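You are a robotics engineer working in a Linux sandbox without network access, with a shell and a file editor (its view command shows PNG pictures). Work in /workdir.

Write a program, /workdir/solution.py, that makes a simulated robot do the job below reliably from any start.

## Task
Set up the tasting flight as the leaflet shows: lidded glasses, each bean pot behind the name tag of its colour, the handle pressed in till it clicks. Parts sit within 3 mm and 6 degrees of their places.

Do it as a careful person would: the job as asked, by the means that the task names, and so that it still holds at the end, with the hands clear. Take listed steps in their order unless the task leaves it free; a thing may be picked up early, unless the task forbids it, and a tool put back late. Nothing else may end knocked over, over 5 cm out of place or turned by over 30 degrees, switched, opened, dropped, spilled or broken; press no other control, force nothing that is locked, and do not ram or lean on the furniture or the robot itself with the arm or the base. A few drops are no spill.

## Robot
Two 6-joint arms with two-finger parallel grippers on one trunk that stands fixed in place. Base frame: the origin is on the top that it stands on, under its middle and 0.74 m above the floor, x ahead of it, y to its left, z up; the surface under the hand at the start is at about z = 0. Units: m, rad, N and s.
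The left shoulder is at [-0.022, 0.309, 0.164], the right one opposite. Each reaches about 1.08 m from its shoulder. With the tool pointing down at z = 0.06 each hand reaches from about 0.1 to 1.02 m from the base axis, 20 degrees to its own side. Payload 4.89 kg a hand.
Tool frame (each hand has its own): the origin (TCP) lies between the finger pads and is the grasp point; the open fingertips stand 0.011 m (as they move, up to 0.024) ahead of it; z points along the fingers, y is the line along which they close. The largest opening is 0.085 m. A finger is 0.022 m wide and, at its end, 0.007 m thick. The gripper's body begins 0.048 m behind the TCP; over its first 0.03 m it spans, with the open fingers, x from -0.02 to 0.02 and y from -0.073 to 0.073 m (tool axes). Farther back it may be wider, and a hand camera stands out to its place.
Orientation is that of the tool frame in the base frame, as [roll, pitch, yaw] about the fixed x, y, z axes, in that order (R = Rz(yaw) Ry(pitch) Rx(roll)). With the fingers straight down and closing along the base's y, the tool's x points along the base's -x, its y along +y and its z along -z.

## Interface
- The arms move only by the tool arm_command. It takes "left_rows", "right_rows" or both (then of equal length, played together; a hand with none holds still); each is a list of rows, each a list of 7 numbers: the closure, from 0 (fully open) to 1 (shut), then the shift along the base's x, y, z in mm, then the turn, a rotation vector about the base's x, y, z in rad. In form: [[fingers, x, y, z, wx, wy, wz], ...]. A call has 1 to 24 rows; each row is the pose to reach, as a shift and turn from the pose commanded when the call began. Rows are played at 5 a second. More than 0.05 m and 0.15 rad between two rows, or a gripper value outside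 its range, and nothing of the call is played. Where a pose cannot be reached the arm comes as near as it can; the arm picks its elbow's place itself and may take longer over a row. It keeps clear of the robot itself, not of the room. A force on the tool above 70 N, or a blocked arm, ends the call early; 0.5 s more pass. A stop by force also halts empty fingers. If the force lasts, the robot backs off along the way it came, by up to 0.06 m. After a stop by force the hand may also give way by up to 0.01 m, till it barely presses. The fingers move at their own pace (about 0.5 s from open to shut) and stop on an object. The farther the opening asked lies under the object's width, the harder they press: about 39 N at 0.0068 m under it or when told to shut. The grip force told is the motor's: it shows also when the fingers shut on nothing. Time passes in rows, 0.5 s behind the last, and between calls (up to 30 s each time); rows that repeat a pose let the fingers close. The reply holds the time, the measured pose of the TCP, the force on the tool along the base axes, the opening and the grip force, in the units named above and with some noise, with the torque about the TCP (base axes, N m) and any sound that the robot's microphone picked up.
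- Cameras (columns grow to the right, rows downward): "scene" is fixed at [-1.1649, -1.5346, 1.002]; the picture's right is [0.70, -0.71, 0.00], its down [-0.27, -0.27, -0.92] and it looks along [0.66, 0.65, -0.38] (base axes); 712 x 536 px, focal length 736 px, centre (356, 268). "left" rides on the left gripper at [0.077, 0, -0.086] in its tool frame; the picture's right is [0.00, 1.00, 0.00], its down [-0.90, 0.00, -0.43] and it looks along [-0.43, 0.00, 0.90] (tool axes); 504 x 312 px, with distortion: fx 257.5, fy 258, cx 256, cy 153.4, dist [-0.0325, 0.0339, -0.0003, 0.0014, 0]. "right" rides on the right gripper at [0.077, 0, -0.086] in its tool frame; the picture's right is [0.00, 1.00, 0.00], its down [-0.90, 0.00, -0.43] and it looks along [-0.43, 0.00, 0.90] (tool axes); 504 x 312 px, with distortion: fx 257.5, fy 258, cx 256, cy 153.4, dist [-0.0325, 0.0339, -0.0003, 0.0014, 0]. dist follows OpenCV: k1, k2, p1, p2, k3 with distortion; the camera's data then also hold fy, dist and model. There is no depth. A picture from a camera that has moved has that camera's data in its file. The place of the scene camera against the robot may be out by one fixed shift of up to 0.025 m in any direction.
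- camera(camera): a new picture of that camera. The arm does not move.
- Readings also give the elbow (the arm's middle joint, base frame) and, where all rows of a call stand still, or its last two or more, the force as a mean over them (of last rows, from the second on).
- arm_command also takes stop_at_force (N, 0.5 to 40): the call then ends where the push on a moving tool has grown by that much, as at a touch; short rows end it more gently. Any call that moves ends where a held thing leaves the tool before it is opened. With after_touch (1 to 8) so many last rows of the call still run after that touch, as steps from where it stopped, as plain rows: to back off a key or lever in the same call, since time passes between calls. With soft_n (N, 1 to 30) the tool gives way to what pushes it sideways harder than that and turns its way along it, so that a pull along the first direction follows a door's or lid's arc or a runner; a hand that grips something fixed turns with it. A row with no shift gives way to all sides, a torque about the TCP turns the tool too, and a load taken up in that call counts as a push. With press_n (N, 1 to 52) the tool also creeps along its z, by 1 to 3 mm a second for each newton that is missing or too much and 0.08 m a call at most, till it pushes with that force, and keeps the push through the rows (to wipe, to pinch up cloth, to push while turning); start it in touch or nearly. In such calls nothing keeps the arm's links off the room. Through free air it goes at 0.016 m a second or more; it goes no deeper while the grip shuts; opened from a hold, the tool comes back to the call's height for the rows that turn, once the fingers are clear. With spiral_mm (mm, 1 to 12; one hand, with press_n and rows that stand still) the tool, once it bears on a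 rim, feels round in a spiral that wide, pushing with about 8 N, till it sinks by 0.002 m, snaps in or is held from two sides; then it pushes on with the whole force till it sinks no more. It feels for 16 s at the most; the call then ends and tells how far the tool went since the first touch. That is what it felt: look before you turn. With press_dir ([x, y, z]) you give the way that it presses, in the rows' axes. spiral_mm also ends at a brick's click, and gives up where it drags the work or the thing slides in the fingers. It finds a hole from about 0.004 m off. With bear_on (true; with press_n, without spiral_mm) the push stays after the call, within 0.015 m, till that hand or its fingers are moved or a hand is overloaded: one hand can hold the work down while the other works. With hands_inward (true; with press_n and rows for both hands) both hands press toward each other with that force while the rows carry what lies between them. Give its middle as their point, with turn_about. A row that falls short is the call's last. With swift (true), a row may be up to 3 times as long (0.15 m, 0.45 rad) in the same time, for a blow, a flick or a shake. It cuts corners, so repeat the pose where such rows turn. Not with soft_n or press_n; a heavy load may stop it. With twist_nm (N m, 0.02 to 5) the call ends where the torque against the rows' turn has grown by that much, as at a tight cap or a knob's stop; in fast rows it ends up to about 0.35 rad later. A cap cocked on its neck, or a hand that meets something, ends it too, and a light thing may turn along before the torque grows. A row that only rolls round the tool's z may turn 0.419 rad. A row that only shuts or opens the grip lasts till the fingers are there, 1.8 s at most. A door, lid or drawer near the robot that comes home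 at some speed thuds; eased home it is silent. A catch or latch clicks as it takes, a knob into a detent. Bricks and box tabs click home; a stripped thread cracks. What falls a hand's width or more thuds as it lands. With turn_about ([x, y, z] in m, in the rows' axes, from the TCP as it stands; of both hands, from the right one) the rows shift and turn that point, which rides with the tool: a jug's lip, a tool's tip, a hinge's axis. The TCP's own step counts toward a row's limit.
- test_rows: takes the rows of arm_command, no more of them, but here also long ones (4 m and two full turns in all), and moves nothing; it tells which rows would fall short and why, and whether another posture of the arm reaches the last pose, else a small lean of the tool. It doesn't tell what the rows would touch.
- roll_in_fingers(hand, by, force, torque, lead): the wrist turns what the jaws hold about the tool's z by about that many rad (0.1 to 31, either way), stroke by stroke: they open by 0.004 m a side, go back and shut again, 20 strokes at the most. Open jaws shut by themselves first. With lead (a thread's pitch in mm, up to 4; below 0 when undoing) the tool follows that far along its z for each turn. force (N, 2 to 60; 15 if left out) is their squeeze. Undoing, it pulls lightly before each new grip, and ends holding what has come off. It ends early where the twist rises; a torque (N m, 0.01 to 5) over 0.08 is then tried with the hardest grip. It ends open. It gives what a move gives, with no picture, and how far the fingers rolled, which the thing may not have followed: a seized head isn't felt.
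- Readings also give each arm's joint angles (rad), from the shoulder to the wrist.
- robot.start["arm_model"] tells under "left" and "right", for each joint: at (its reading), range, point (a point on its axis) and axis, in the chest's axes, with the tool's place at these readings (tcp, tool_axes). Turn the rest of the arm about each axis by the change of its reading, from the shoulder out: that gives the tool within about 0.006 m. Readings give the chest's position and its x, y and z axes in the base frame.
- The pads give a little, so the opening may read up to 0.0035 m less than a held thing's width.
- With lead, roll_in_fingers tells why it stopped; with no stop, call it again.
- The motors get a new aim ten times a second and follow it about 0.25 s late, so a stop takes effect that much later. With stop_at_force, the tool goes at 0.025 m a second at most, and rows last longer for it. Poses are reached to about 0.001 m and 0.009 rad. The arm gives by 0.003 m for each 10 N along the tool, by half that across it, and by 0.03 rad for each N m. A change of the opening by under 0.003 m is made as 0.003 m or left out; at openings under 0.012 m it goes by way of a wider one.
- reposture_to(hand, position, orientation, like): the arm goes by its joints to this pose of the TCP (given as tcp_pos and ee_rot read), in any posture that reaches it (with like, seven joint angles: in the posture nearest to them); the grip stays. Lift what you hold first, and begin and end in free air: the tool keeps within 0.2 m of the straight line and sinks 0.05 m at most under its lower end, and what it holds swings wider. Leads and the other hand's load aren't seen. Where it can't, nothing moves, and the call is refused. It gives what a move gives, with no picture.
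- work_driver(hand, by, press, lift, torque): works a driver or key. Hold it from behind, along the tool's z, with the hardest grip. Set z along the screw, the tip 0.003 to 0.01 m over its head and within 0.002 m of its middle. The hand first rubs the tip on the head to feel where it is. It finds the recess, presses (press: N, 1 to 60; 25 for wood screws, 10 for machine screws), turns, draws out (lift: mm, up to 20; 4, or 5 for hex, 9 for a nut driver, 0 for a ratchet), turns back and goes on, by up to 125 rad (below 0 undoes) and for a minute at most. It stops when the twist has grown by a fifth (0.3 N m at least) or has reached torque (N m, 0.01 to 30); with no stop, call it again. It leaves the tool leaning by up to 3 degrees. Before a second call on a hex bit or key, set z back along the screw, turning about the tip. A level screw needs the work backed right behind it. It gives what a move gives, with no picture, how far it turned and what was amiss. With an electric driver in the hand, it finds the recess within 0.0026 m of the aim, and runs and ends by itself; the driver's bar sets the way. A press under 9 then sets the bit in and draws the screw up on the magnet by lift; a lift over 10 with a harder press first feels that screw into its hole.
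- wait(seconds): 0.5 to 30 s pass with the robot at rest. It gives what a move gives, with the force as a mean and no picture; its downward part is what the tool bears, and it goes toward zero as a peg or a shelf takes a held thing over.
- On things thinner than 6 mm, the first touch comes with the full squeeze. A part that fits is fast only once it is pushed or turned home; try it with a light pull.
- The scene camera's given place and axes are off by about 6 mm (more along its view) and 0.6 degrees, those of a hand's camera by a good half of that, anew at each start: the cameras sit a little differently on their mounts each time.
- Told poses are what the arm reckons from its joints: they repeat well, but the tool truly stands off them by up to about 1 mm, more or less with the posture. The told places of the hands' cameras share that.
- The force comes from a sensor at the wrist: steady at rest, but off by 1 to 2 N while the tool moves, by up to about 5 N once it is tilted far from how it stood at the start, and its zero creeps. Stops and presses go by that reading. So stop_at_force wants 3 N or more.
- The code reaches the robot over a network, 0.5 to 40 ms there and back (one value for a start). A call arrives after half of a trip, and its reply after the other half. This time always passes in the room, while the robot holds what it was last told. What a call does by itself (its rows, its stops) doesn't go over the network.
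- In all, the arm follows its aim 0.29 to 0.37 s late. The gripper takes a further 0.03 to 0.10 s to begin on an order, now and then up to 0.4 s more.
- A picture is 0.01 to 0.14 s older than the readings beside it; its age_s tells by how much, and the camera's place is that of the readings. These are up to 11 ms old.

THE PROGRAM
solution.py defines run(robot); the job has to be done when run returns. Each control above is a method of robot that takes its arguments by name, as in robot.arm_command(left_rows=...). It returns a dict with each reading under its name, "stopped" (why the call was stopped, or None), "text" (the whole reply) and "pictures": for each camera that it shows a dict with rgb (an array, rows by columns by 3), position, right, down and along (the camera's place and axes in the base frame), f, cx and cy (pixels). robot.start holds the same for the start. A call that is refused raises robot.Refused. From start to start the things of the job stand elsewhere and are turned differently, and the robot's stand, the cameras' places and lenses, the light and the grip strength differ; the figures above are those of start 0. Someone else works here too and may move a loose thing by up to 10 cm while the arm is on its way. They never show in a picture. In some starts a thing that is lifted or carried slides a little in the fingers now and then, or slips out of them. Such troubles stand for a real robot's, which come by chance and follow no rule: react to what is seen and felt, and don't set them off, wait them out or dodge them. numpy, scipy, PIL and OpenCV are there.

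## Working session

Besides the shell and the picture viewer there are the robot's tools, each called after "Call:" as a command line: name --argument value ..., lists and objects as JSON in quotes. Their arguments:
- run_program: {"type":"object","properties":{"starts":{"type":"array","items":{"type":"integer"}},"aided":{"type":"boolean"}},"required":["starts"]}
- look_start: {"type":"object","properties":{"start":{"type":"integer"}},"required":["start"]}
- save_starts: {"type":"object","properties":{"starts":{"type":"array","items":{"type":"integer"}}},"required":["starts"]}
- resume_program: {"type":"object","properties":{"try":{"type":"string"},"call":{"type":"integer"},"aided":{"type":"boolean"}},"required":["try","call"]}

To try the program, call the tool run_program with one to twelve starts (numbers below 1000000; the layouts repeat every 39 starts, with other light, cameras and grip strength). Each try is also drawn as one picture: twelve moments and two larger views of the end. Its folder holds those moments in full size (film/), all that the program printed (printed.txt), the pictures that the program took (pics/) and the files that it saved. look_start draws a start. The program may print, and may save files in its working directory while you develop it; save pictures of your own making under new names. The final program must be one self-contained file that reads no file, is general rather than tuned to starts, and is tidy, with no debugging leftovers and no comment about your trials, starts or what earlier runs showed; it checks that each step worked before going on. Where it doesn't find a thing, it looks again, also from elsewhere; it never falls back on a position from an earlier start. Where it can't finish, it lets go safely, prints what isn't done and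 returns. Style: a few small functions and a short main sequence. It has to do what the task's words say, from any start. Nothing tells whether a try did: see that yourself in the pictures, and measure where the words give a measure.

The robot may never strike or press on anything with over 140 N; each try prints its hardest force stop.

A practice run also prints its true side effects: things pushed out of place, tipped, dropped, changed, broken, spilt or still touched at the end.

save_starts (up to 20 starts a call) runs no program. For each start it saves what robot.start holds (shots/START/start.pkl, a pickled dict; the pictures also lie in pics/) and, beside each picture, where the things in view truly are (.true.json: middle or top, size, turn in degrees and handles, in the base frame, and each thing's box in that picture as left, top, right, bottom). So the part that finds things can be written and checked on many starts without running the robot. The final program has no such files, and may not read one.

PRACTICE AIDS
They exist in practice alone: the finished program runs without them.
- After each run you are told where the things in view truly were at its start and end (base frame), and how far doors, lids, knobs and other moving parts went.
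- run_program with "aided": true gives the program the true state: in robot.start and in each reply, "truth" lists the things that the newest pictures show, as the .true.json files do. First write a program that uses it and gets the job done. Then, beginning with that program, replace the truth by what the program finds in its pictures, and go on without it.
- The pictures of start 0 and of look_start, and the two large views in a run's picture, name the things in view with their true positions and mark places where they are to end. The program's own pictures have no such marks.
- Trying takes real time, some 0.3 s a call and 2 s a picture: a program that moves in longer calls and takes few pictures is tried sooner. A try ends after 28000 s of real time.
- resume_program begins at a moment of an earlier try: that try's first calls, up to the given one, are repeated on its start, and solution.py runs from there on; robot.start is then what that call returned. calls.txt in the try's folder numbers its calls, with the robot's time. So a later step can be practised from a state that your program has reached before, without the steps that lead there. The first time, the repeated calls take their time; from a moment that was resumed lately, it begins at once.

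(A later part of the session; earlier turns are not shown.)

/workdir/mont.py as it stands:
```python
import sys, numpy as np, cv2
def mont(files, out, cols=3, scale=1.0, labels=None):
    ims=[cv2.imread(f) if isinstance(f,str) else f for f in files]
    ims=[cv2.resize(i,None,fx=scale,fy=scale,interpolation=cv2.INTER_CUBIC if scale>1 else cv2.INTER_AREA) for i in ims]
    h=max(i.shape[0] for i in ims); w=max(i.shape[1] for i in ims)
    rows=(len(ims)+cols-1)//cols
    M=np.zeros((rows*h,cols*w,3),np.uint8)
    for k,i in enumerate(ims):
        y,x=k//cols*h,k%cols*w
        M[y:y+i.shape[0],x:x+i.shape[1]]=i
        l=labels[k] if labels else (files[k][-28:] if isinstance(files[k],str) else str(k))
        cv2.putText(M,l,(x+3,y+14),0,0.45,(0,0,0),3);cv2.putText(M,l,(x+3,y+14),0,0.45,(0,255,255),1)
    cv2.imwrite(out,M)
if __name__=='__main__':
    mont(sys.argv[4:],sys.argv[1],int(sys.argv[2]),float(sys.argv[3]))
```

```bash
cd /workdir && cat src/d_see.py src/e_move.py
```

```text
# ---------------------------------------------------------------- seeing

CELL = 0.0025
GRID = np.stack(np.meshgrid(np.arange(-0.15, 0.9, CELL), np.arange(-0.75, 0.75, CELL)), -1)


class View:
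    """One picture of a hand camera, less what the robot itself covers."""

    def __init__(self, eye, picture, balls):
        self.eye = eye
        self.told = np.eye(4)
        self.told[:3] = np.column_stack([picture[key] for key in ("right", "down", "along", "position")])
        self.focal = np.array([picture["f"], picture.get("fy", picture["f"])])
        self.centre = np.array([picture["cx"], picture["cy"]])
        self.dist = picture.get("dist", np.zeros(5))
        self.rgb = cv2.GaussianBlur(picture["rgb"].astype(np.float32), (0, 0), 0.7)
        height, width = self.rgb.shape[:2]
        rays = np.dstack([*((np.dstack(np.meshgrid(np.arange(1, width, 3), np.arange(1, height, 3))) - self.centre)
                            / self.focal).transpose(2, 0, 1), np.ones((len(range(1, height, 3)), len(range(1, width, 3))))])
        centres = apply(self.inverse(), balls[:, :3])
        depth = rays / np.linalg.norm(rays, axis=2, keepdims=True) @ centres.T
        covered = (depth > 0) & (np.sum(centres ** 2, 1) - depth ** 2 < (balls[:, 3] + 0.004) ** 2)
        self.free = cv2.resize(np.float32(~covered.any(2)), (width, height))

    def inverse(self):
        return np.linalg.inv(self.told @ self.eye.mount)

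    def pixels(self, points):
        """Where points given in the camera's frame fall in the picture."""
        depth = np.maximum(points[..., 2], 1e-3)
        x, y = points[..., 0] / depth, points[..., 1] / depth
        k1, k2, p1, p2, k3 = self.dist
        square = np.minimum(x * x + y * y, 2)
        gain = 1 + square * (k1 + square * (k2 + square * k3)) + 2 * (p1 * y + p2 * x).clip(-0.1, 0.1)
        return np.stack([x * gain + p2 * square, y * gain + p1 * square], -1) * self.focal + self.centre

    def layer(self, tint):
        """How strongly each pixel shows a tint; the table's wood gives zero."""
        weights, strictness = TINTS[tint]
        change = self.rgb / self.eye.wood - 1
        return np.float32(change @ weights - strictness * np.abs(change @ np.cross(weights, [0.577] * 3)))


def sample(image, pixels):
    return cv2.remap(image, np.float32(pixels), None, cv2.INTER_LINEAR)


def outline(view, kind, to_camera):
    """Points of the pieces that lie on their visible outlines, with the outward normals in the picture."""
    points, normals = [], []
    for piece, sign in kind.outlines():
        corners = view.pixels(apply(to_camera, piece)).clip(-2000, 2500)
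        ring = cv2.convexHull(np.float32(corners), returnPoints=False)[:, 0]
        ring = np.append(ring, ring[0])
        sides = np.diff(corners[ring], axis=0)
        run = np.append(0, np.cumsum(np.linalg.norm(sides, axis=1) + 1e-9))
        marks = np.arange(0, run[-1], 2.5)
        points.append(np.column_stack([np.interp(marks, run, column) for column in piece[ring].T]))
        normals.append((sides / np.diff(run)[:, None])[np.searchsorted(run, marks, "right") - 1, ::-1] * (sign, -sign))
    points, normals = np.vstack(points), np.vstack(normals)
    shown = sample(view.free, view.pixels(apply(to_camera, points))[None])[0] > 0.99
    return points[shown], normals[shown], shown.mean()


def find_edges(view, layer, kind, to_camera, reach, least):
    """For each outline point, the nearby place where the tint falls off outward, and how well that shows."""
    points, normals, shown = outline(view, kind, to_camera)
    if shown < 0.1:
        return None
    start, steps = view.pixels(apply(to_camera, points)), np.arange(-reach - 1.5, reach + 1.6, 0.5)
    profile = sample(layer, start[:, None] + steps[:, None] * normals[:, None])
    fall, steps = profile[:, :-4] - profile[:, 4:], steps[2:-2]
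    best = 1 + np.argmax((np.minimum(fall, 3 * least + 0.1 * fall) * (1 - 0.5 * (steps / reach) ** 2))[:, 1:-1], 1)
    before, peak, after = (fall[np.arange(len(best)), best + k] for k in (-1, 0, 1))
    shift = steps[best] + 0.25 * ((before - after) / np.minimum(before - 2 * peak + after, -1e-6)).clip(-2, 2)
    return points, normals, start + shift[:, None] * normals, (peak / least * 2).clip(0, 1), shown, profile[:, :len(steps) // 2 + 2].max(1)


def adjust(views, part, place, priors, reaches):
    """Fits place(values, view), the part's pose in the camera's frame, to the edges. Gives values and a score."""
    values, layers = np.zeros(len(priors)), [view.layer(part.tint) for view in views]
    least, most = part.kind.contrast
    for reach in reaches:
        found = [(view, find_edges(view, layer, part.kind, place(values, view), reach, least))
                 for view, layer in zip(views, layers)]
        found = [(view, *edges) for view, edges in found if edges]
        if not found:
            return values, 0.0
        weights = np.concatenate([edges[4] for edges in found])

        def misses(values):
            return np.concatenate([np.sum((view.pixels(apply(place(values, view), points)) - aims) * normals, 1)
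                                   for view, points, normals, aims, *_ in found])

        miss = misses(values)
        slopes = np.column_stack([(misses(values + 1e-6 * unit) - miss) / 1e-6 for unit in np.eye(len(values))])
        step, stiffness = np.zeros(len(values)), np.diag(np.asarray(priors, float) ** -2.0)
        for scale in (reach, reach / 2, reach / 4, reach / 4):
            pull = slopes.T * weights ** 2 / (1 + ((miss + slopes @ step) / scale) ** 2) ** 2
            step = -np.linalg.solve(pull @ slopes + stiffness, pull @ miss + stiffness @ values)
        values = values + step
    level = np.median(np.concatenate([edges[6] for edges in found]))
    score = np.mean(weights * np.exp(-(miss + slopes @ step) ** 2 / 2))
    return values, score * min(1, sum(edges[5] for edges in found) / 0.6) * (least / 2 < level < most)


def locate(views, part, guess, reaches=(9, 6, 4, 3, 2)):
    """Slides and turns a part on its level till it fits the views. Gives its pose and a score."""
    def moved(values):
        pose = flat(0, 0, 0, values[2]) @ guess
        pose[:3, 3] = guess[:3, 3] + (*values[:2], 0)
        return pose

    inverses = {view: view.inverse() for view in views}
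    values, score = adjust(views, part, lambda values, view: inverses[view] @ moved(values),
                           (0.02, 0.02, 1e-4 if part.kind.round else 0.5), reaches)
    return moved(values), score


def guesses(views, part, count):
    """The likeliest poses of a part, from matching its footprint with the views seen from above."""
    kind = part.kind
    plane = np.dstack([GRID, np.full(GRID.shape[:2], kind.seen_at)])
    total, seen = 0, 1e-3
    for view in views:
        pixels = view.pixels(apply(view.inverse(), plane))
        free = sample(view.free, pixels)
        total, seen = total + free * sample(view.layer(part.tint), pixels), seen + free
    least, most = kind.contrast
    above = np.float32(total / seen)
    above = above.clip(-least, 4 * least) * (cv2.dilate(cv2.blur(above, (9, 9)), np.ones((9, 9))) < 1.2 * most)
    half = int(kind.size[0] * 0.6 / CELL) + 8
    yaws, answers = np.radians(kind.headings), []
    for yaw in yaws:
        footprint = np.zeros((2 * half + 1,) * 2, np.float32)
        for piece, sign in kind.outlines():
            hull = cv2.convexHull(np.int32(16 * (apply(flat(0, 0, 0, yaw), piece)[:, :2] / CELL + half)))
            footprint += cv2.fillConvexPoly(np.zeros_like(footprint), hull, sign, shift=4)
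        kernel = cv2.GaussianBlur(footprint, (0, 0), 1) - cv2.GaussianBlur(footprint, (0, 0), 4)
        answers.append(cv2.filter2D(above, -1, kernel) / np.sum(kernel * footprint))
    best, turn = np.max(answers, 0), np.argmax(answers, 0)
    peaks = np.argwhere((best == cv2.dilate(best, np.ones((half // 2 + 3,) * 2))) & (best > least / 3))
    return [flat(*GRID[i, j], kind.rest, yaws[turn[i, j]]) for i, j in sorted(peaks, key=lambda at: -best[tuple(at)])[:count]]


def calibrate(views, board):
    """Finds how one camera sits on its hand, and with it the board, from views with the hand turned."""
    eye = views[0].eye
    inverses = {view: view.inverse() for view in views}
    values, score = adjust(views, board, lambda values, view: frame(values[3:6], values[6:]) @ inverses[view]
                           @ board.pose @ flat(*values[:2], 0, values[2]),
                           [0.02, 0.02, 0.1] + [0.005] * 3 + [0.01] * 3, (12, 9, 6, 4, 3, 2, 2))
    eye.mount = eye.mount @ np.linalg.inv(frame(values[3:6], values[6:]))
    board.pose = board.pose @ flat(*values[:2], 0, values[2])
    return score


# ---------------------------------------------------------------- moving

FULL_OPENING, NARROW = 0.085, 0.02
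SELF_GAP, PASSING_GAP, WORKING_GAP = 0.02, 0.025, 0.002


class Trouble(Exception):
    """A step did not go as planned."""


class Cell:
    """The robot, its latest readings and what is known of the things on the table."""

    def __init__(self, robot):
        self.robot, self.readings = robot, robot.start
        self.hands = [Hand(self, name) for name in SIDES]
        self.board, self.leaflet, self.handle = Part(BOARD, "dark"), Part(LEAFLET, "white"), Part(HANDLE, "brass")
        self.jobs = ([(Part(GLASS, "clear"), x) for x in COLUMNS] + [(Part(LID, "white"), x) for x in COLUMNS]
                     + [(Part(kind, colour), x) for kind in (POT, TAG) for colour, x in zip(COLOURS, COLUMNS)]
                     + [(self.handle, 0.0)])
        self.parts = [self.board, self.leaflet] + [part for part, _ in self.jobs]

    def seat(self, kind, column):
        return self.board.pose @ flat(column, *kind.seat[:2])


class Hand:
    def __init__(self, cell, name):
        self.cell, self.name, self.side = cell, name, SIDES[name]
        self.mount, self.wood = np.eye(4), None  # the camera's true place against its told one; the table's colour
        self.opening = FULL_OPENING  # as asked
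        self.load, self.grip = None, None  # the part that is held, and its pose in the tool frame

    @property
    def other(self):
        return self.cell.hands[self.side > 0]

    @property
    def width(self):
        return min(self.cell.readings[f"{self.name}_grip_width"], FULL_OPENING)

    @property
    def pose(self):
        turn = Rotation.from_euler("xyz", self.cell.readings[f"{self.name}_ee_rot"]).as_rotvec()
        return frame(self.cell.readings[f"{self.name}_tcp_pos"], turn)

    @property
    def stance(self):
        return stance_of(self.pose)

    @property
    def parked(self):
        return self.side * to_polar(self.side, self.stance)[1] > PARKING[1] - 0.1

    def play(self, poses, **options):
        """Goes through the poses. Gives the reason if the robot stops early."""
        for first in range(0, len(poses), 22):
            start = self.pose
            rows = [[1 - self.opening / FULL_OPENING, *1000 * (pose - start)[:3, 3], *turn_between(start, pose)]
                    for pose in poses[first:first + 22]]
            self.cell.readings = self.cell.robot.arm_command(**{f"{self.name}_rows": np.array(rows).tolist()}, **options)
            if self.cell.readings["stopped"]:
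                return self.cell.readings["stopped"]
        return None

    def follow(self, poses, **options):
        """Goes through the poses and insists on reaching the last one."""
        stopped = self.play(poses + poses[-1:], **options)
        if stopped or norm((self.pose - poses[-1])[:3, 3]) > 0.005:
            raise Trouble(f"the {self.name} hand did not arrive ({stopped or 'it fell short'})")

    def line(self, goal, step=0.03):
        start = self.pose
        shift, turn = (goal - start)[:3, 3], turn_between(start, goal)
        count = int(max(norm(shift) / step, norm(turn) / 0.1)) + 1
        return [frame(start[:3, 3] + share * shift, share * turn) @ frame(-start[:3, 3]) @ start
                for share in np.arange(1, count + 1) / count]

    def settle(self, goal):
        """Goes to a pose nearby and works off what the joints' friction leaves over."""
        for _ in range(5):
            self.follow(self.line(goal))
            if norm((goal - self.pose)[:3, 3]) < 0.0003 and norm(turn_between(self.pose, goal)) < 0.003:
                break

    def set_fingers(self, opening):
        self.opening = opening
        self.play([self.pose] * 4)

    def balls(self, stances=None):
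        """The balls of the hand with its load, of the upper arm and of the forearm."""
        stances = self.stance if stances is None else stances
        return (placed_balls(hand_balls(self.width), stances), *arm_balls(self.side, stances)[:2])

    def look(self):
        picture = self.cell.robot.camera(camera=self.name)["pictures"][self.name]
        fingers, *arm = (group[0] for group in self.balls())
        return View(self, picture, np.vstack([TRUNK, fingers[:-7], *arm, *(group[0] for group in self.other.balls())]))


PARKING = np.array([0.58, 2.1, 0.33, 0, 0])  # the left arm's, as to_polar gives it


def parking(side):
    return from_polar(side, PARKING * (1, side, 1, 1, 1))


def ball_gap(first, second):
    """The least gap between two sets of balls, for each stance."""
    offsets = first[..., :, None, :3] - second[..., None, :, :3]
    return (norm(offsets, axis=-1) - first[..., :, None, 3] - second[..., None, :, 3]).min((-1, -2))


def gaps(hand, stances, width, part=None, carried=False, other_at=None):
    """For each stance: the margin to the robot's own limits, and the gap to the table and each thing but the part."""
    own = hand_balls(width)
    if carried:
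        own = np.vstack([own, np.pad(apply(hand.grip, part.kind.solid), ((0, 0), (0, 1)))])
    tool, (upper, fore, span) = placed_balls(own, stances), arm_balls(hand.side, stances)
    other = np.vstack([group[0] for group in hand.other.balls(other_at)])
    polar = to_polar(hand.side, stances)
    margin = np.min([ball_gap(tool, np.vstack([TRUNK, other])) - SELF_GAP, ball_gap(tool, upper) - SELF_GAP,
                     ball_gap(np.hstack([upper[:, 3:], fore]), np.vstack([MAST, other])) - SELF_GAP,
                     span - 0.162, 0.79 - span, polar[:, 0] - 0.18, 0.1 * (2.95 - np.abs(polar[:, 3]))], 0)
    balls = np.hstack([tool, fore[:, -3:]])
    room = [(balls[..., 2] - balls[..., 3]).min(1)]
    for thing in hand.cell.parts:
        if thing.pose is not None and thing is not part:
            faces = thing.kind.faces @ inv(thing.pose)
            room.append(((balls[..., :3] @ faces[:, :3].T + faces[:, 3]).max(2) - balls[..., 3]).min(1))
    return margin, np.column_stack(room)


def sweep(side, corners, pace):
    """Stances from corner to corner, the arm swinging about its base; pace is a share of the longest step."""
    stances = []
    for first, second in zip(corners, corners[1:]):
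        fine = from_polar(side, np.linspace(first, second, 60))
        steps = np.diff(fine, axis=0)
        effort = np.append(0, np.cumsum(np.maximum(norm(steps[:, :3], axis=1) / 0.045, norm(steps[:, 3:], axis=1) / 0.13)))
        marks = np.linspace(0, effort[-1], int(effort[-1] / pace) + 2)
        stances += list(np.column_stack([np.interp(marks, effort, column) for column in fine.T])) * int(effort[-1] > 0.01)
    return np.array(stances or [from_polar(side, corners[-1])])


def travel(hand, goal, radii=(None, 0.3, 0.42), lowest=0.0):
    """Takes the hand to a stance: up, across at the lowest height that is clear, and down."""
    start, end = to_polar(hand.side, hand.stance), to_polar(hand.side, goal)
    for height, radius in itertools.product(np.arange(max(min(start[2], end[2]), lowest), 0.5, 0.02), radii):
        corners = np.array([start, start, end, end])
        corners[:, 2], corners[1:3, 0] = np.maximum(corners[:, 2], height), radius or corners[1:3, 0]
        stances = sweep(hand.side, corners, 0.5)
        margin, room = gaps(hand, stances, max(hand.width, hand.opening or 0), hand.load, hand.load is not None)
        if margin.min() > min(margin[0], 0) - 0.003 and room.min() > PASSING_GAP:
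            return hand.follow([tool_frame(stance) for stance in sweep(hand.side, [start, *corners, end], 1)])
    raise Trouble(f"no clear way for the {hand.name} hand")


def park(hand):
    """Draws the arm in and swings it back, out of the other's way."""
    if not hand.parked:
        travel(hand, parking(hand.side), (0.3, 0.27, 0.33), 0.3)
```

```bash
cd /workdir && cat src/f_job.py src/z_dev.py; cat dv.py; cat fake.py
```

```text
# ---------------------------------------------------------------- finding the things

SURE = 0.55
LOOKOUTS = ((0.31, 0.43, 0.3, pi, 0.4), (0.46, 0.33, 0.32, pi, 0), (0.45, 0.08, 0.32, pi, 0.3), (0.28, 0.12, 0.3, pi, 0.5))


def take_over(hand):
    """Clears the table's air for this hand and swings it in on a short arm."""
    park(hand.other)
    if hand.parked:
        travel(hand, from_polar(hand.side, (0.3, 0, 0.32, 0, 0)), (0.3, 0.27, 0.33))


def tour(hand, lookouts):
    take_over(hand)
    hand.opening, views = NARROW, []
    for stance in lookouts:
        travel(hand, np.array(stance) * (1, hand.side, 1, hand.side, 1))
        views.append(hand.look())
    return views


def search(cell, views, part, count=14):
    """Looks for a part in the views, where no like part is known to be. Tells whether it was found."""
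    taken = [other.pose for other in cell.parts if other.kind is part.kind and other is not part and other.pose is not None]
    reaches = (20, 14, 9, 6, 4, 3) if part.kind is LEAFLET else (9, 6, 4, 3, 2)
    fits = [locate(views, part, guess, reaches) for guess in guesses(views, part, count)]
    fits = [fit for fit in fits if fit[1] > SURE and all(norm((fit[0] - pose)[:2, 3]) > 0.025 for pose in taken)]
    if fits:
        part.pose = max(fits, key=lambda fit: fit[1])[0]
    return bool(fits)


def circle_board(hand):
    """Views of the board from one place, with the hand turned between them."""
    spot = to_polar(hand.side, [*hand.cell.board.pose[:2, 3], 0.22, pi, 0])
    spot[0] = max(spot[0], 0.33)
    views = []
    for twist in (-2, 0, 2):
        spot[3] = twist
        travel(hand, from_polar(hand.side, spot))
        views.append(hand.look())
    return views


def survey(cell):
    """Looks over the table with both hands, learns their cameras and finds every thing."""
    views = []
    for hand in cell.hands:
        hand.follow(hand.line(raised(hand.pose, max(0, 0.32 - hand.stance[2]))))
    for hand in cell.hands[::-1]:
        own = tour(hand, LOOKOUTS)
        hand.wood = np.median(np.vstack([view.rgb[view.free > 0.99] for view in own]), 0)
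        cell.board.pose = locate(own, cell.board, guesses(own, cell.board, 1)[0])[0]
        own += circle_board(hand)
        if calibrate(own, cell.board) < 0.7:
            raise Trouble("the board was not seen clearly")
        views += own
    for part in cell.parts[1:]:
        if not search(cell, views, part):
            print("not found", part)


# ---------------------------------------------------------------- picking and placing

LIFT, TILTS = 0.08, (0, 0.15, -0.15, 0.3, -0.3, 0.45, -0.45, 0.6, -0.6, 0.75, -0.75)


def grips(kind):
    """The poses in the tool frame at which a thing can be held."""
    width, _, tips = kind.grip
    for tilt, yaw in itertools.product(TILTS, (0, pi) if kind is TAG else (0,)):
        pinch = tool_frame([0, 0, tips + 0.008 * np.cos(tilt) + 0.011 * abs(np.sin(tilt)), yaw, tilt])
        yield inv(pinch @ frame((0, 0, 0.008 - fingertip(width))))


def best_stance(hand, part, pose, grip, width):
    """The roomiest way to stand with a part at this pose and to rise from there. Gives its cost and the tool's pose."""
    turns = np.arange(0, 2 * pi, pi / 12 if part.kind.round else 2 * pi if part.kind is TAG else pi)
    tools = [pose @ flat(0, 0, 0, turn) @ inv(grip) for turn in turns]
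    stances = np.array([stance_of(raised(tool, height)) for tool in tools for height in (0, 0.025, 0.05, 0.075, 0.1)])
    margin, room = gaps(hand, stances, width, part, other_at=parking(-hand.side))
    margin, room = margin.reshape(len(tools), -1).min(1), room.reshape(len(tools), 5, -1).min(1)
    radius, _, _, twist, _ = to_polar(hand.side, stances[::5]).T
    cost = (np.exp(-room / 0.006).sum(1) + 0.6 * np.exp(-margin / 0.01) + np.abs(stances[::5, 4])
            + 2 * np.maximum(radius - 0.62, 0) + 0.04 * np.abs(twist) + 0.02 * np.abs(twist - to_polar(hand.side, hand.stance)[3]))
    cost[(margin < 0) | (room.min(1) < WORKING_GAP)] = np.inf
    return cost.min(), tools[cost.argmin()]


def plan_grasp(cell, part, column):
    """The hand and the tool's pose for taking a part so that it can also be put on its seat."""
    width, opening, _ = part.kind.grip
    plans = []
    for hand in cell.hands:
        for grip in grips(part.kind):
            extra = 0.25 * hand.parked + abs(stance_of(inv(grip))[4])
            if plans and 2 * extra > min(plan[0] for plan in plans):
                continue
            cost, tool = best_stance(hand, part, part.pose, grip, opening)
            if cost < np.inf:
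                cost += best_stance(hand, part, cell.seat(part.kind, column), grip, width + 0.012)[0] + 0.25 * hand.parked
                plans.append((cost, hand, tool, grip))
    cost, hand, tool, grip = min(plans or [(np.inf,) * 4], key=lambda plan: plan[0])
    if cost == np.inf:
        raise Trouble(f"no room to take the {part}")
    return hand, tool, grip


def pick(cell, part, column):
    """Takes a part and lifts it. Gives the hand that holds it."""
    width, opening, _ = part.kind.grip
    for _ in range(4):
        hand, tool, grip = plan_grasp(cell, part, column)
        take_over(hand)
        hand.opening = opening
        travel(hand, stance_of(raised(tool, LIFT)))
        before, view = part.pose, hand.look()
        part.pose, score = locate([view], part, part.pose)
        note("hover", part, score, (part.pose - before)[:2, 3] * 1000, wrap(yaw_of(part.pose) - yaw_of(before)), stance_of(tool))
        if score < SURE and not search(cell, [view], part):
            raise Trouble(f"the {part} is not where it was")
        if norm((part.pose - before)[:2, 3]) < 0.004:
            break
    tool = (flat(*(part.pose - before)[:2, 3]) if part.kind.round else part.pose @ inv(before)) @ tool
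    hand.follow(hand.line(raised(tool, 0.003), 0.01), stop_at_force=8)
    hand.settle(tool)
    hand.set_fingers(0)
    note("shut", hand.width, (hand.pose - tool)[:3, 3] * 1000, turn_between(tool, hand.pose))
    if abs(hand.width - width) > 0.003:
        raise Trouble(f"the fingers missed the {part}")
    hand.load, hand.grip = part, grip @ frame((0, 0, (tool - hand.pose)[2, 3]))
    hand.follow(hand.line(raised(hand.pose, LIFT), 0.02))
    return hand


def see_board(cell, view):
    """Takes the board's pose from a view, and with it that of the parts that sit on it."""
    filled = [cell.seat(part.kind, part.column) for part in cell.parts if part.column is not None]
    free = [piece for piece in BOARD.pieces[:-1] if all(norm((apply(cell.board.pose, piece.mean(0)) - pose[:3, 3])[:2]) > 0.01 for pose in filled)]
    pose, score = locate([view], Part(replace(BOARD, pieces=free + BOARD.pieces[-1:]), "dark"), cell.board.pose, (6, 4, 3, 2))
    note("board", score, (pose - cell.board.pose)[:2, 3] * 1000, wrap(yaw_of(pose) - yaw_of(cell.board.pose)))
    if score > 0.4:
        cell.board.pose = pose
    for part in cell.parts:
        if part.column is not None:
            part.pose = cell.seat(part.kind, part.column)


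def see_load(hand, view):
    """Takes from a view how the part lies between the fingers."""
    tool = view.inverse() @ hand.pose

    def slid(values):
        return frame((values[0], values[3], values[1]), (0, values[2], 0)) @ hand.grip

    for priors in ((0.01, 0.01, 0.2, 0.01), (0.002, 0.0001, 0.001, 0.002)):
        values, score = adjust([view], hand.load, lambda values, view: tool @ slid(values), priors, (9, 6, 4, 3, 2))
        note("load", score, values * 1000)
    if score > 0.4:
        hand.grip = slid(values)


def place(hand, column):
    """Carries the held part over its seat, sets it in and lets go."""
    cell, part = hand.cell, hand.load
    width, opening, _ = part.kind.grip
    _, floor, depth = part.kind.seat
    cost, tool = best_stance(hand, part, cell.seat(part.kind, column), hand.grip, width + 0.012)
    turn = flat(0, 0, 0, yaw_of(inv(cell.seat(part.kind, column)) @ tool @ hand.grip))

    def over_seat(height):
        return raised(cell.seat(part.kind, column) @ turn @ inv(hand.grip), height)

    travel(hand, stance_of(over_seat(max(0.11 - floor, 0.05))))
    see_board(cell, hand.look())
    hand.follow(hand.line(over_seat(depth + 0.006), 0.02))
    view = hand.look()
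    see_board(cell, view)
    see_load(hand, view)
    hand.settle(over_seat(depth + 0.003))
    note("settled", (hand.pose - over_seat(depth + 0.003))[:3, 3] * 1000, turn_between(over_seat(0), hand.pose), stance_of(tool))
    stopped = hand.play(hand.line(over_seat(-0.002), 0.0015), stop_at_force=5)
    note("down", stopped, (hand.pose - over_seat(0))[:3, 3] * 1000, cell.readings[f"{hand.name}_ft_force"])
    if (hand.pose - over_seat(0))[2, 3] > 0.002:
        stopped = hand.play([hand.pose] * 3, press_n=40 if part.kind is HANDLE else 8, spiral_mm=3, press_dir=[0, 0, -1])
        note("spiral", stopped, (hand.pose - over_seat(0))[:3, 3] * 1000, cell.readings[f"{hand.name}_ft_force"])
    if part.kind is HANDLE:
        note(cell.readings["text"])
    hand.set_fingers(width + 0.012)
    hand.load, part.column, part.pose = None, column, cell.seat(part.kind, column)
    hand.follow(hand.line(raised(hand.pose, LIFT), 0.02))
    view = hand.look()
    see_board(cell, view)
    pose, score = locate([view], part, part.pose, (6, 4, 3, 2))
    note("check", score, (pose - part.pose)[:2, 3] * 1000)


def run(robot):
    cell = Cell(robot)
    survey(cell)
    for part, column in cell.jobs:
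        if part.pose is None:
            continue
        try:
            place(pick(cell, part, column), column)
        except Trouble as trouble:
            print("TROUBLE", part, trouble)
            if any(hand.load for hand in cell.hands):
                for hand in cell.hands:
                    hand.look()
                return


import pickle, time, traceback
_LOG, _CELL = [], []
def note(*a):
    np.set_printoptions(suppress=True, precision=4, linewidth=200)
    t = _CELL[0].readings.get('time', 0) if _CELL else 0
    print(f"[{t:.0f} p{len(_LOG)}]", *[f"{x:.4g}" if isinstance(x, float) else x for x in a], flush=True)
class _Spy:
    def __init__(s, r): s.r = r; s.start = r.start; s.Refused = r.Refused
    def __getattr__(s, k): return getattr(s.r, k)
    def camera(s, camera):
        r = s.r.camera(camera=camera); c = _CELL[0]; h = [h for h in c.hands if h.name == camera][0]
        _LOG.append(dict(hand=camera, tag='', pic=r['pictures'][camera], truth=r.get('truth'), last={k: v for k, v in c.readings.items() if k != 'pictures'},
                         mount=h.mount, wood=h.wood, load=c.parts.index(h.load) if h.load else None, grip=h.grip,
                         poses=[p.pose for p in c.parts], columns=[p.column for p in c.parts]))
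        return r
_init = Cell.__init__
def _i(s, robot): _init(s, robot); _CELL[:] = [s]
Cell.__init__ = _i
_run = run
def run(robot):
    t0 = time.time()
    try: _run(_Spy(robot))
    except Exception: print(traceback.format_exc())
    pickle.dump(dict(log=_LOG, eyes={h.name: (h.mount, h.wood) for h in _CELL[0].hands}), open('log.pkl', 'wb'))
    print('real', round(time.time() - t0), 'cpu', round(time.process_time()), 'sim', _CELL[0].readings.get('time'))
import glob,pickle,time
for f in sorted(glob.glob('src/[a-y]_*.py')): exec(open(f).read())
from mont import mont
from lay import truth
import ds
np.set_printoptions(suppress=True,precision=4,linewidth=200)
class Eye:
    def __init__(s): s.mount=np.eye(4); s.wood=None
def stance_of(last,h):
    R=Rotation.from_euler('xyz',last[h+'_ee_rot']).as_matrix()
    return np.array([*last[h+'_tcp_pos'],np.arctan2(R[0,1],-R[1,1]),np.arcsin(R[2,0])])
def mkviews(L):
    eyes={h:Eye() for h in SIDES}; V=[]
    for l in L:
        h=l['hand']; B=[TRUNK]
        for g,s in SIDES.items():
            q=stance_of(l['last'],g); u,f,_=arm_balls(s,q); B+=[u[0],f[0],placed_balls(hand_balls(l['last'][g+'_grip_width'])[:-7 if g==h else None],q)[0]]
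        v=View(eyes[h],l['pic'],np.vstack(B)); v.tag=l['tag']; v.hand=h; v.raw=l['pic']['rgb']; V.append(v)
    for h,e in eyes.items():
        if any(v.hand==h for v in V): e.wood=np.median(np.vstack([v.rgb[v.free>.99] for v in V if v.hand==h and v.tag!='cal']),0)
    return V,eyes
def draw(v,parts,k=1.0,mask=True,crop=None):
    im=v.raw[...,::-1].astype(np.float32)
    if mask: im=im*(0.6+0.4*v.free[...,None])+(1-v.free[...,None])*[60,0,0]
    im=cv2.resize(im.clip(0,255).astype(np.uint8),None,fx=k,fy=k,interpolation=cv2.INTER_CUBIC)
    for p in parts:
        T=v.inverse()@p.pose; P,N,s=outline(v,p.kind,T)
        for u,w in v.pixels(apply(T,P)): cv2.circle(im,(int(((u+.5)*k-.5)*16),int(((w+.5)*k-.5)*16)),6,(0,255,0),-1,cv2.LINE_AA,4)
    if crop is not None:
        u,w=(v.pixels(apply(v.inverse(),crop[0]))*k).astype(int); r=crop[1]
        im=cv2.copyMakeBorder(im,r,r,r,r,0); u=np.clip(u,0,im.shape[1]-2*r); w=np.clip(w,0,im.shape[0]-2*r); im=im[w:w+2*r,u:u+2*r]
    return im
def setup(s,L=None):
    V,eyes=mkviews(L or ds.load(s)); b=Part(BOARD,'dark'); sv=[v for v in V if v.tag!='cal']
    b.pose=locate(sv,b,guesses(sv,b,1)[0])[0]
    for h in SIDES:
        if any(v.hand==h for v in V): calibrate([v for v in V if v.hand==h],b)
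    return V,eyes,b
"""Kinematic stand-in: checks that plans and routes exist for every layout (no pictures)."""
import glob,pickle,time,sys
for f in sorted(glob.glob('src/[a-y]_*.py')): exec(open(f).read())
from lay import truth
np.set_printoptions(suppress=True,precision=3,linewidth=200)
def note(*a): pass
class Fake:
    Refused=ValueError
    def __init__(s,st): s.start={k:v for k,v in st.items() if k!='pictures'}; s.now=dict(s.start); s.t=0; s.paths=[]
    def arm_command(s,left_rows=None,right_rows=None,**kw):
        h='left' if left_rows else 'right'; rows=np.array(left_rows or right_rows); assert len(rows)<=24
        R=Rotation.from_rotvec(np.vstack([[0,0,0],rows[:,4:]])); 
        assert (R[1:]*R[:-1].inv()).magnitude().max()<.15 and norm(np.diff(np.vstack([[0,0,0],rows[:,1:4]]),axis=0),axis=1).max()<50
        n=dict(s.now); n[h+'_tcp_pos']=np.array(n[h+'_tcp_pos'])+rows[-1,1:4]/1000; n[h+'_ee_rot']=(R[-1]*Rotation.from_euler('xyz',n[h+'_ee_rot'])).as_euler('xyz')
        n[h+'_grip_width']=max(s.held,0.085*(1-rows[-1,0])); n['stopped']=None; s.now=n; s.t+=len(rows)*.2+.5; return n
    held=0
def world(s):
    cell=Cell(Fake(pickle.load(open(f'shots/{s}/start.pkl','rb')))); T=truth(s); used=set()
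    for p in cell.parts:
        key={'pot':p.tint+' bean','tag':p.tint+' name'}.get(p.kind.name,p.kind.name)
        for i,t in enumerate(T):
            if key in t['name'] and i not in used:
                used.add(i); p.pose=flat(*t['centre'][:2],p.kind.rest,0 if p.kind.round else np.radians(t['yaw'])); break
    return cell
if __name__=='__main__':
  for s in map(int,sys.argv[1:]) if sys.argv[1:] else range(39):
    cell=world(s); t0=time.time(); out=[]
    try:
        for h in cell.hands: h.follow(h.line(raised(h.pose,max(0,.32-h.stance[2]))))
        Hand.look=lambda s:None
        for h in cell.hands[::-1]: tour(h,LOOKOUTS); circle_board(h)
    except Trouble as e: out.append('SURVEY '+str(e))
    for part,col in cell.jobs:
        if part.pose is None: out.append('-'); continue
        try:
            w,o,_=part.kind.grip; hand,tool,grip=plan_grasp(cell,part,col); take_over(hand); hand.opening=o; travel(hand,stance_of(raised(tool,LIFT)))
            cell.robot.held=w; hand.set_fingers(0); hand.load,hand.grip=part,grip
            c,t2=best_stance(hand,part,cell.seat(part.kind,col),grip,w+.012); travel(hand,stance_of(raised(t2,max(.11-part.kind.seat[1],.05))))
            g=[gaps(hand,stance_of(t)[None],x,part)[1].min()*1000 for t,x in((tool,o),(t2,w+.012))]
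            out.append(f"{hand.name[0]}{stance_of(tool)[4]:+.2f}".replace('+0.00','').replace('-0.00','')+(f'({g[0]:.0f},{g[1]:.0f})' if min(g)<5 else ''))
        except Trouble as e: out.append(f'!!{e}')
        cell.robot.held=0
        for h in cell.hands: h.load=None
        part.column,part.pose=col,cell.seat(part.kind,col)
    print(s,' '.join(out),round(time.time()-t0,1),round(cell.robot.t))
```

```bash
cd /workdir && for s in 0 16; do echo "=== $s"; cat runs/008_start$s/printed.txt | cut -c1-220 | tail -70; done
```

```text
=== 0
[100 p15] hover glass 0.8728 [ 0.2586 -0.2182] 1.025e-09 [ 0.2385  0.2332  0.0436 -2.3562  0.    ]
[112 p15] shut 0.0479 [0.0009 0.2246 0.0167] [0.0004 0.0004 0.0032]
[117 p16] board 0.867 [0.1742 0.0743] -0.000448
[119 p17] board 0.7522 [-0.0528  0.0416] 0.0003063
[119 p17] load 0.8432 [  0.7927   0.0625 -14.6316   0.3572]
[119 p17] load 0.827 [ 0.4376  0.0536 -0.1139  0.3137]
[124 p17] settled [ 0.6616  0.5073 -0.5535] [-0.0034  0.0036 -0.0023] [0.2915 0.1002 0.0556 2.7075 0.    ]
[127 p17] down stopped in row 10 (left hand): the force on the tool changed by as much as was asked; the commanded pose now lies on the row's line, as far along as the tool got [0.1616 0.1073 0.0465] [0.2, 0.1, 0.0]
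[131 p18] board 0.8638 [ 0.0649 -0.0917] -0.0004367
[131 p18] check 0.8077 [-0.1821  0.1274]
[134 p19] hover glass 0.9131 [ 0.8269 -0.7861] -1.98e-08 [0.0504 0.137  0.0436 1.5708 0.    ]
[145 p19] shut 0.0475 [-0.0178 -0.0314  0.0167] [-0.003  -0.0036  0.0002]
[150 p20] board 0.79 [ 0.0257 -0.1497] -0.0003863
[152 p21] board 0.711 [0.2277 0.0146] 0.0004241
[152 p21] load 0.8368 [-0.3843  0.3898 -3.7356  0.3264]
[152 p21] load 0.8068 [-0.1824  0.0608 -0.1309  0.2486]
[158 p21] settled [-0.3447 -0.3071 -0.3609] [ 0.0002 -0.0006  0.0037] [0.298  0.0305 0.0556 2.1833 0.    ]
[160 p21] down stopped in row 10 (left hand): the force on the tool changed by as much as was asked; the commanded pose now lies on the row's line, as far along as the tool got [0.2553 0.1929 0.1391] [0.4, 0.7, -0.2]
[164 p22] board 0.8346 [-0.1043  0.2988] -0.0006014
[164 p22] check 0.7924 [0.3803 0.2775]
[186 p23] hover glass 0.8476 [-0.0067  0.281 ] 2.211e-08 [ 0.1221  0.2847  0.045  -1.5708 -0.15  ]
[198 p23] shut 0.0467 [0.4215 0.0426 0.7153] [-0.      0.0016  0.004 ]
[203 p24] board 0.8449 [-0.5924 -0.3354] -1.949e-05
[205 p25] board 0.7817 [-0.2485  0.1579] 0.000674
[205 p25] load 0.8701 [-0.9965  0.3565  1.6422  0.5461]
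[205 p25] load 0.8426 [-0.7123  0.0525 -0.0461  0.5264]
[211 p25] settled [0.2494 0.2078 0.1545] [0.0043 0.0019 0.0039] [ 0.3035 -0.0409  0.0577 -2.006  -0.15  ]
[214 p25] down None [0.1494 0.4078 0.0545] [-0.8, 0.1, 3.6]
[218 p26] board 0.8315 [0.1334 0.1766] -0.000703
[218 p26] check 0.7105 [-0.4701 -0.7144]
[220 p27] hover glass 0.8099 [ 0.2907 -1.303 ] -1.29e-09 [ 0.1178  0.2096  0.0436 -1.5708  0.    ]
[232 p27] shut 0.0475 [-0.5634  0.1653  0.1167] [0.005  0.0016 0.0018]
[237 p28] board 0.6696 [-0.0889 -0.3956] 0.0007534
[239 p29] board 0.5856 [ 0.3113 -0.0578] -0.001096
[239 p29] load 0.7828 [  1.2627  -0.1431 -44.3984   0.0657]
[239 p29] load 0.6976 [-0.2521  0.0436 -0.0824  0.1161]
[245 p29] settled [ 0.2299 -0.6857 -0.1436] [0.0021 0.     0.0046] [ 0.3098 -0.1088  0.0557 -1.7443  0.    ]
[248 p29] down stopped in row 10 (right hand): the force on the tool changed by as much as was asked; the commanded pose now lies on the row's line, as far along as the tool got [-0.0701  0.5143  0.0564] [0.5, 0.2, 0.6]
[251 p30] board 0.6835 [-0.2442 -0.027 ] 0.0004106
[251 p30] check 0.7244 [-0.0415 -0.1581]
[272 p31] hover lid 0.9714 [ 0.2339 -0.176 ] -1.043e-08 [ 0.3514  0.4077  0.038  -2.618   0.    ]
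[284 p31] shut 0.0156 [-0.0825 -0.4575  0.3351] [0.0021 0.0035 0.009 ]
[291 p32] board 0.8325 [0.6472 0.5202] 0.0007269
[292 p33] board 0.8355 [ 0.0542 -0.1028] 4.751e-05
[292 p33] load 0.9567 [ 0.0498 -1.2705 11.1375  0.2508]
[292 p33] load 0.906 [-0.177  -0.0106  0.0154  0.2604]
[298 p33] settled [ 0.3885 -0.1024  0.6106] [ 0.001  -0.0016 -0.0021] [0.2913 0.0999 0.1033 2.7064 0.    ]
[301 p33] down stopped in row 9 (left hand): the force on the tool changed by as much as was asked; the commanded pose now lies on the row's line, as far along as the tool got [-0.5115  0.0976  0.1106] [-0.2, 0.3, 0.3]
[304 p34] board 0.8535 [ 0.0554 -0.1281] 0.0003344
[304 p34] check 0.9552 [-0.1441  0.4165]
[310 p35] hover lid 0.9816 [0.0258 0.2127] -6.714e-10 [ 0.3233  0.2515  0.0393 -1.8326  0.15  ]
[321 p35] shut 0.016 [ 0.2792 -0.0414 -0.034 ] [0.0077 0.0016 0.0011]
[331 p36] board 0.6272 [-0.2917 -0.2673] -0.0013
[333 p37] board 0.5699 [0.4264 0.0854] 0.0005962
[333 p37] load 0.8286 [  2.3398  -0.9668 -37.1424   0.4257]
[333 p37] load 0.8112 [ 0.9256 -0.0052  0.005   0.4601]
[338 p37] settled [ 0.0416 -0.2174 -1.0566] [ 0.0025 -0.0053 -0.0074] [0.2984 0.0281 0.1043 1.6603 0.15  ]
[341 p37] down stopped in row 8 (left hand): the force on the tool changed by as much as was asked; the commanded pose now lies on the row's line, as far along as the tool got [ 0.0416 -0.1174  0.3434] [-0.3, 0.0, 1.1]
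[345 p38] board 0.7061 [-0.3979  0.0208] -0.001316
[345 p38] check 0.9402 [ 0.0163 -0.5742]
[350 p39] hover lid 0.975 [ 0.5594 -0.2103] -9.827e-10 [0.3834 0.2994 0.038  2.618  0.    ]
[362 p39] shut 0.016 [-0.232   0.1158 -0.2649] [-0.0046 -0.0008  0.003 ]
TROUBLE lid the left hand did not arrive (stopped in row 7 (left hand): the held thing left the tool; the commanded pose is now the measured one)
real 522 cpu 27 sim 365.6
=== 16
[99 p15] hover glass 0.8414 [-0.7289  0.1241] -5.464e-09 [ 0.3632  0.3741  0.0436 -1.0472  0.    ]
[111 p15] shut 0.0474 [0.2941 0.3415 0.2167] [-0.0011  0.0058  0.0012]
[117 p16] board 0.9104 [0.2498 0.1414] 0.0001707
[119 p17] board 0.5331 [0.1134 0.4785] -0.0003546
[119 p17] load 0.8665 [-0.4697  0.2039 -9.38    0.5618]
[119 p17] load 0.8393 [-0.6378  0.0817 -0.126   0.5385]
[124 p17] settled [ 0.6622 -0.064   0.3182] [-0.0002  0.0049 -0.0003] [0.3595 0.2392 0.0558 3.0605 0.    ]
[127 p17] down stopped in row 11 (left hand): the force on the tool changed by as much as was asked; the commanded pose now lies on the row's line, as far along as the tool got [ 0.1622 -0.164   3.0182] [0.0, -0.1, 1.2]
[136 p17] spiral stopped in row 3 (left hand): it sank and bears again, or is held from two sides; the commanded pose is now the measured one [ 1.6622 -0.864  -0.1818] [-0.4, -0.1, 1.6]
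[140 p18] board 0.765 [-0.0856 -0.5495] -0.00211
[140 p18] check 0.8811 [ 0.8826 -0.1626]
[143 p19] hover glass 0.9618 [ 0.5471 -0.0451] 5.462e-09 [0.1776 0.4785 0.046  3.1416 0.6   ]
TROUBLE glass the left hand did not arrive (it fell short)
[148 p20] hover glass 0.8964 [0.1394 0.5747] -9.904e-09 [ 0.2745  0.4071  0.045  -3.1416  0.15  ]
[159 p20] shut 0.0474 [ 0.001  -0.0787 -0.4847] [-0.0016 -0.002   0.0018]
[165 p21] board 0.7978 [ 0.2341 -0.2711] -0.000804
TROUBLE glass the left hand did not arrive (it fell short)
real 263 cpu 24 sim 167.1
```

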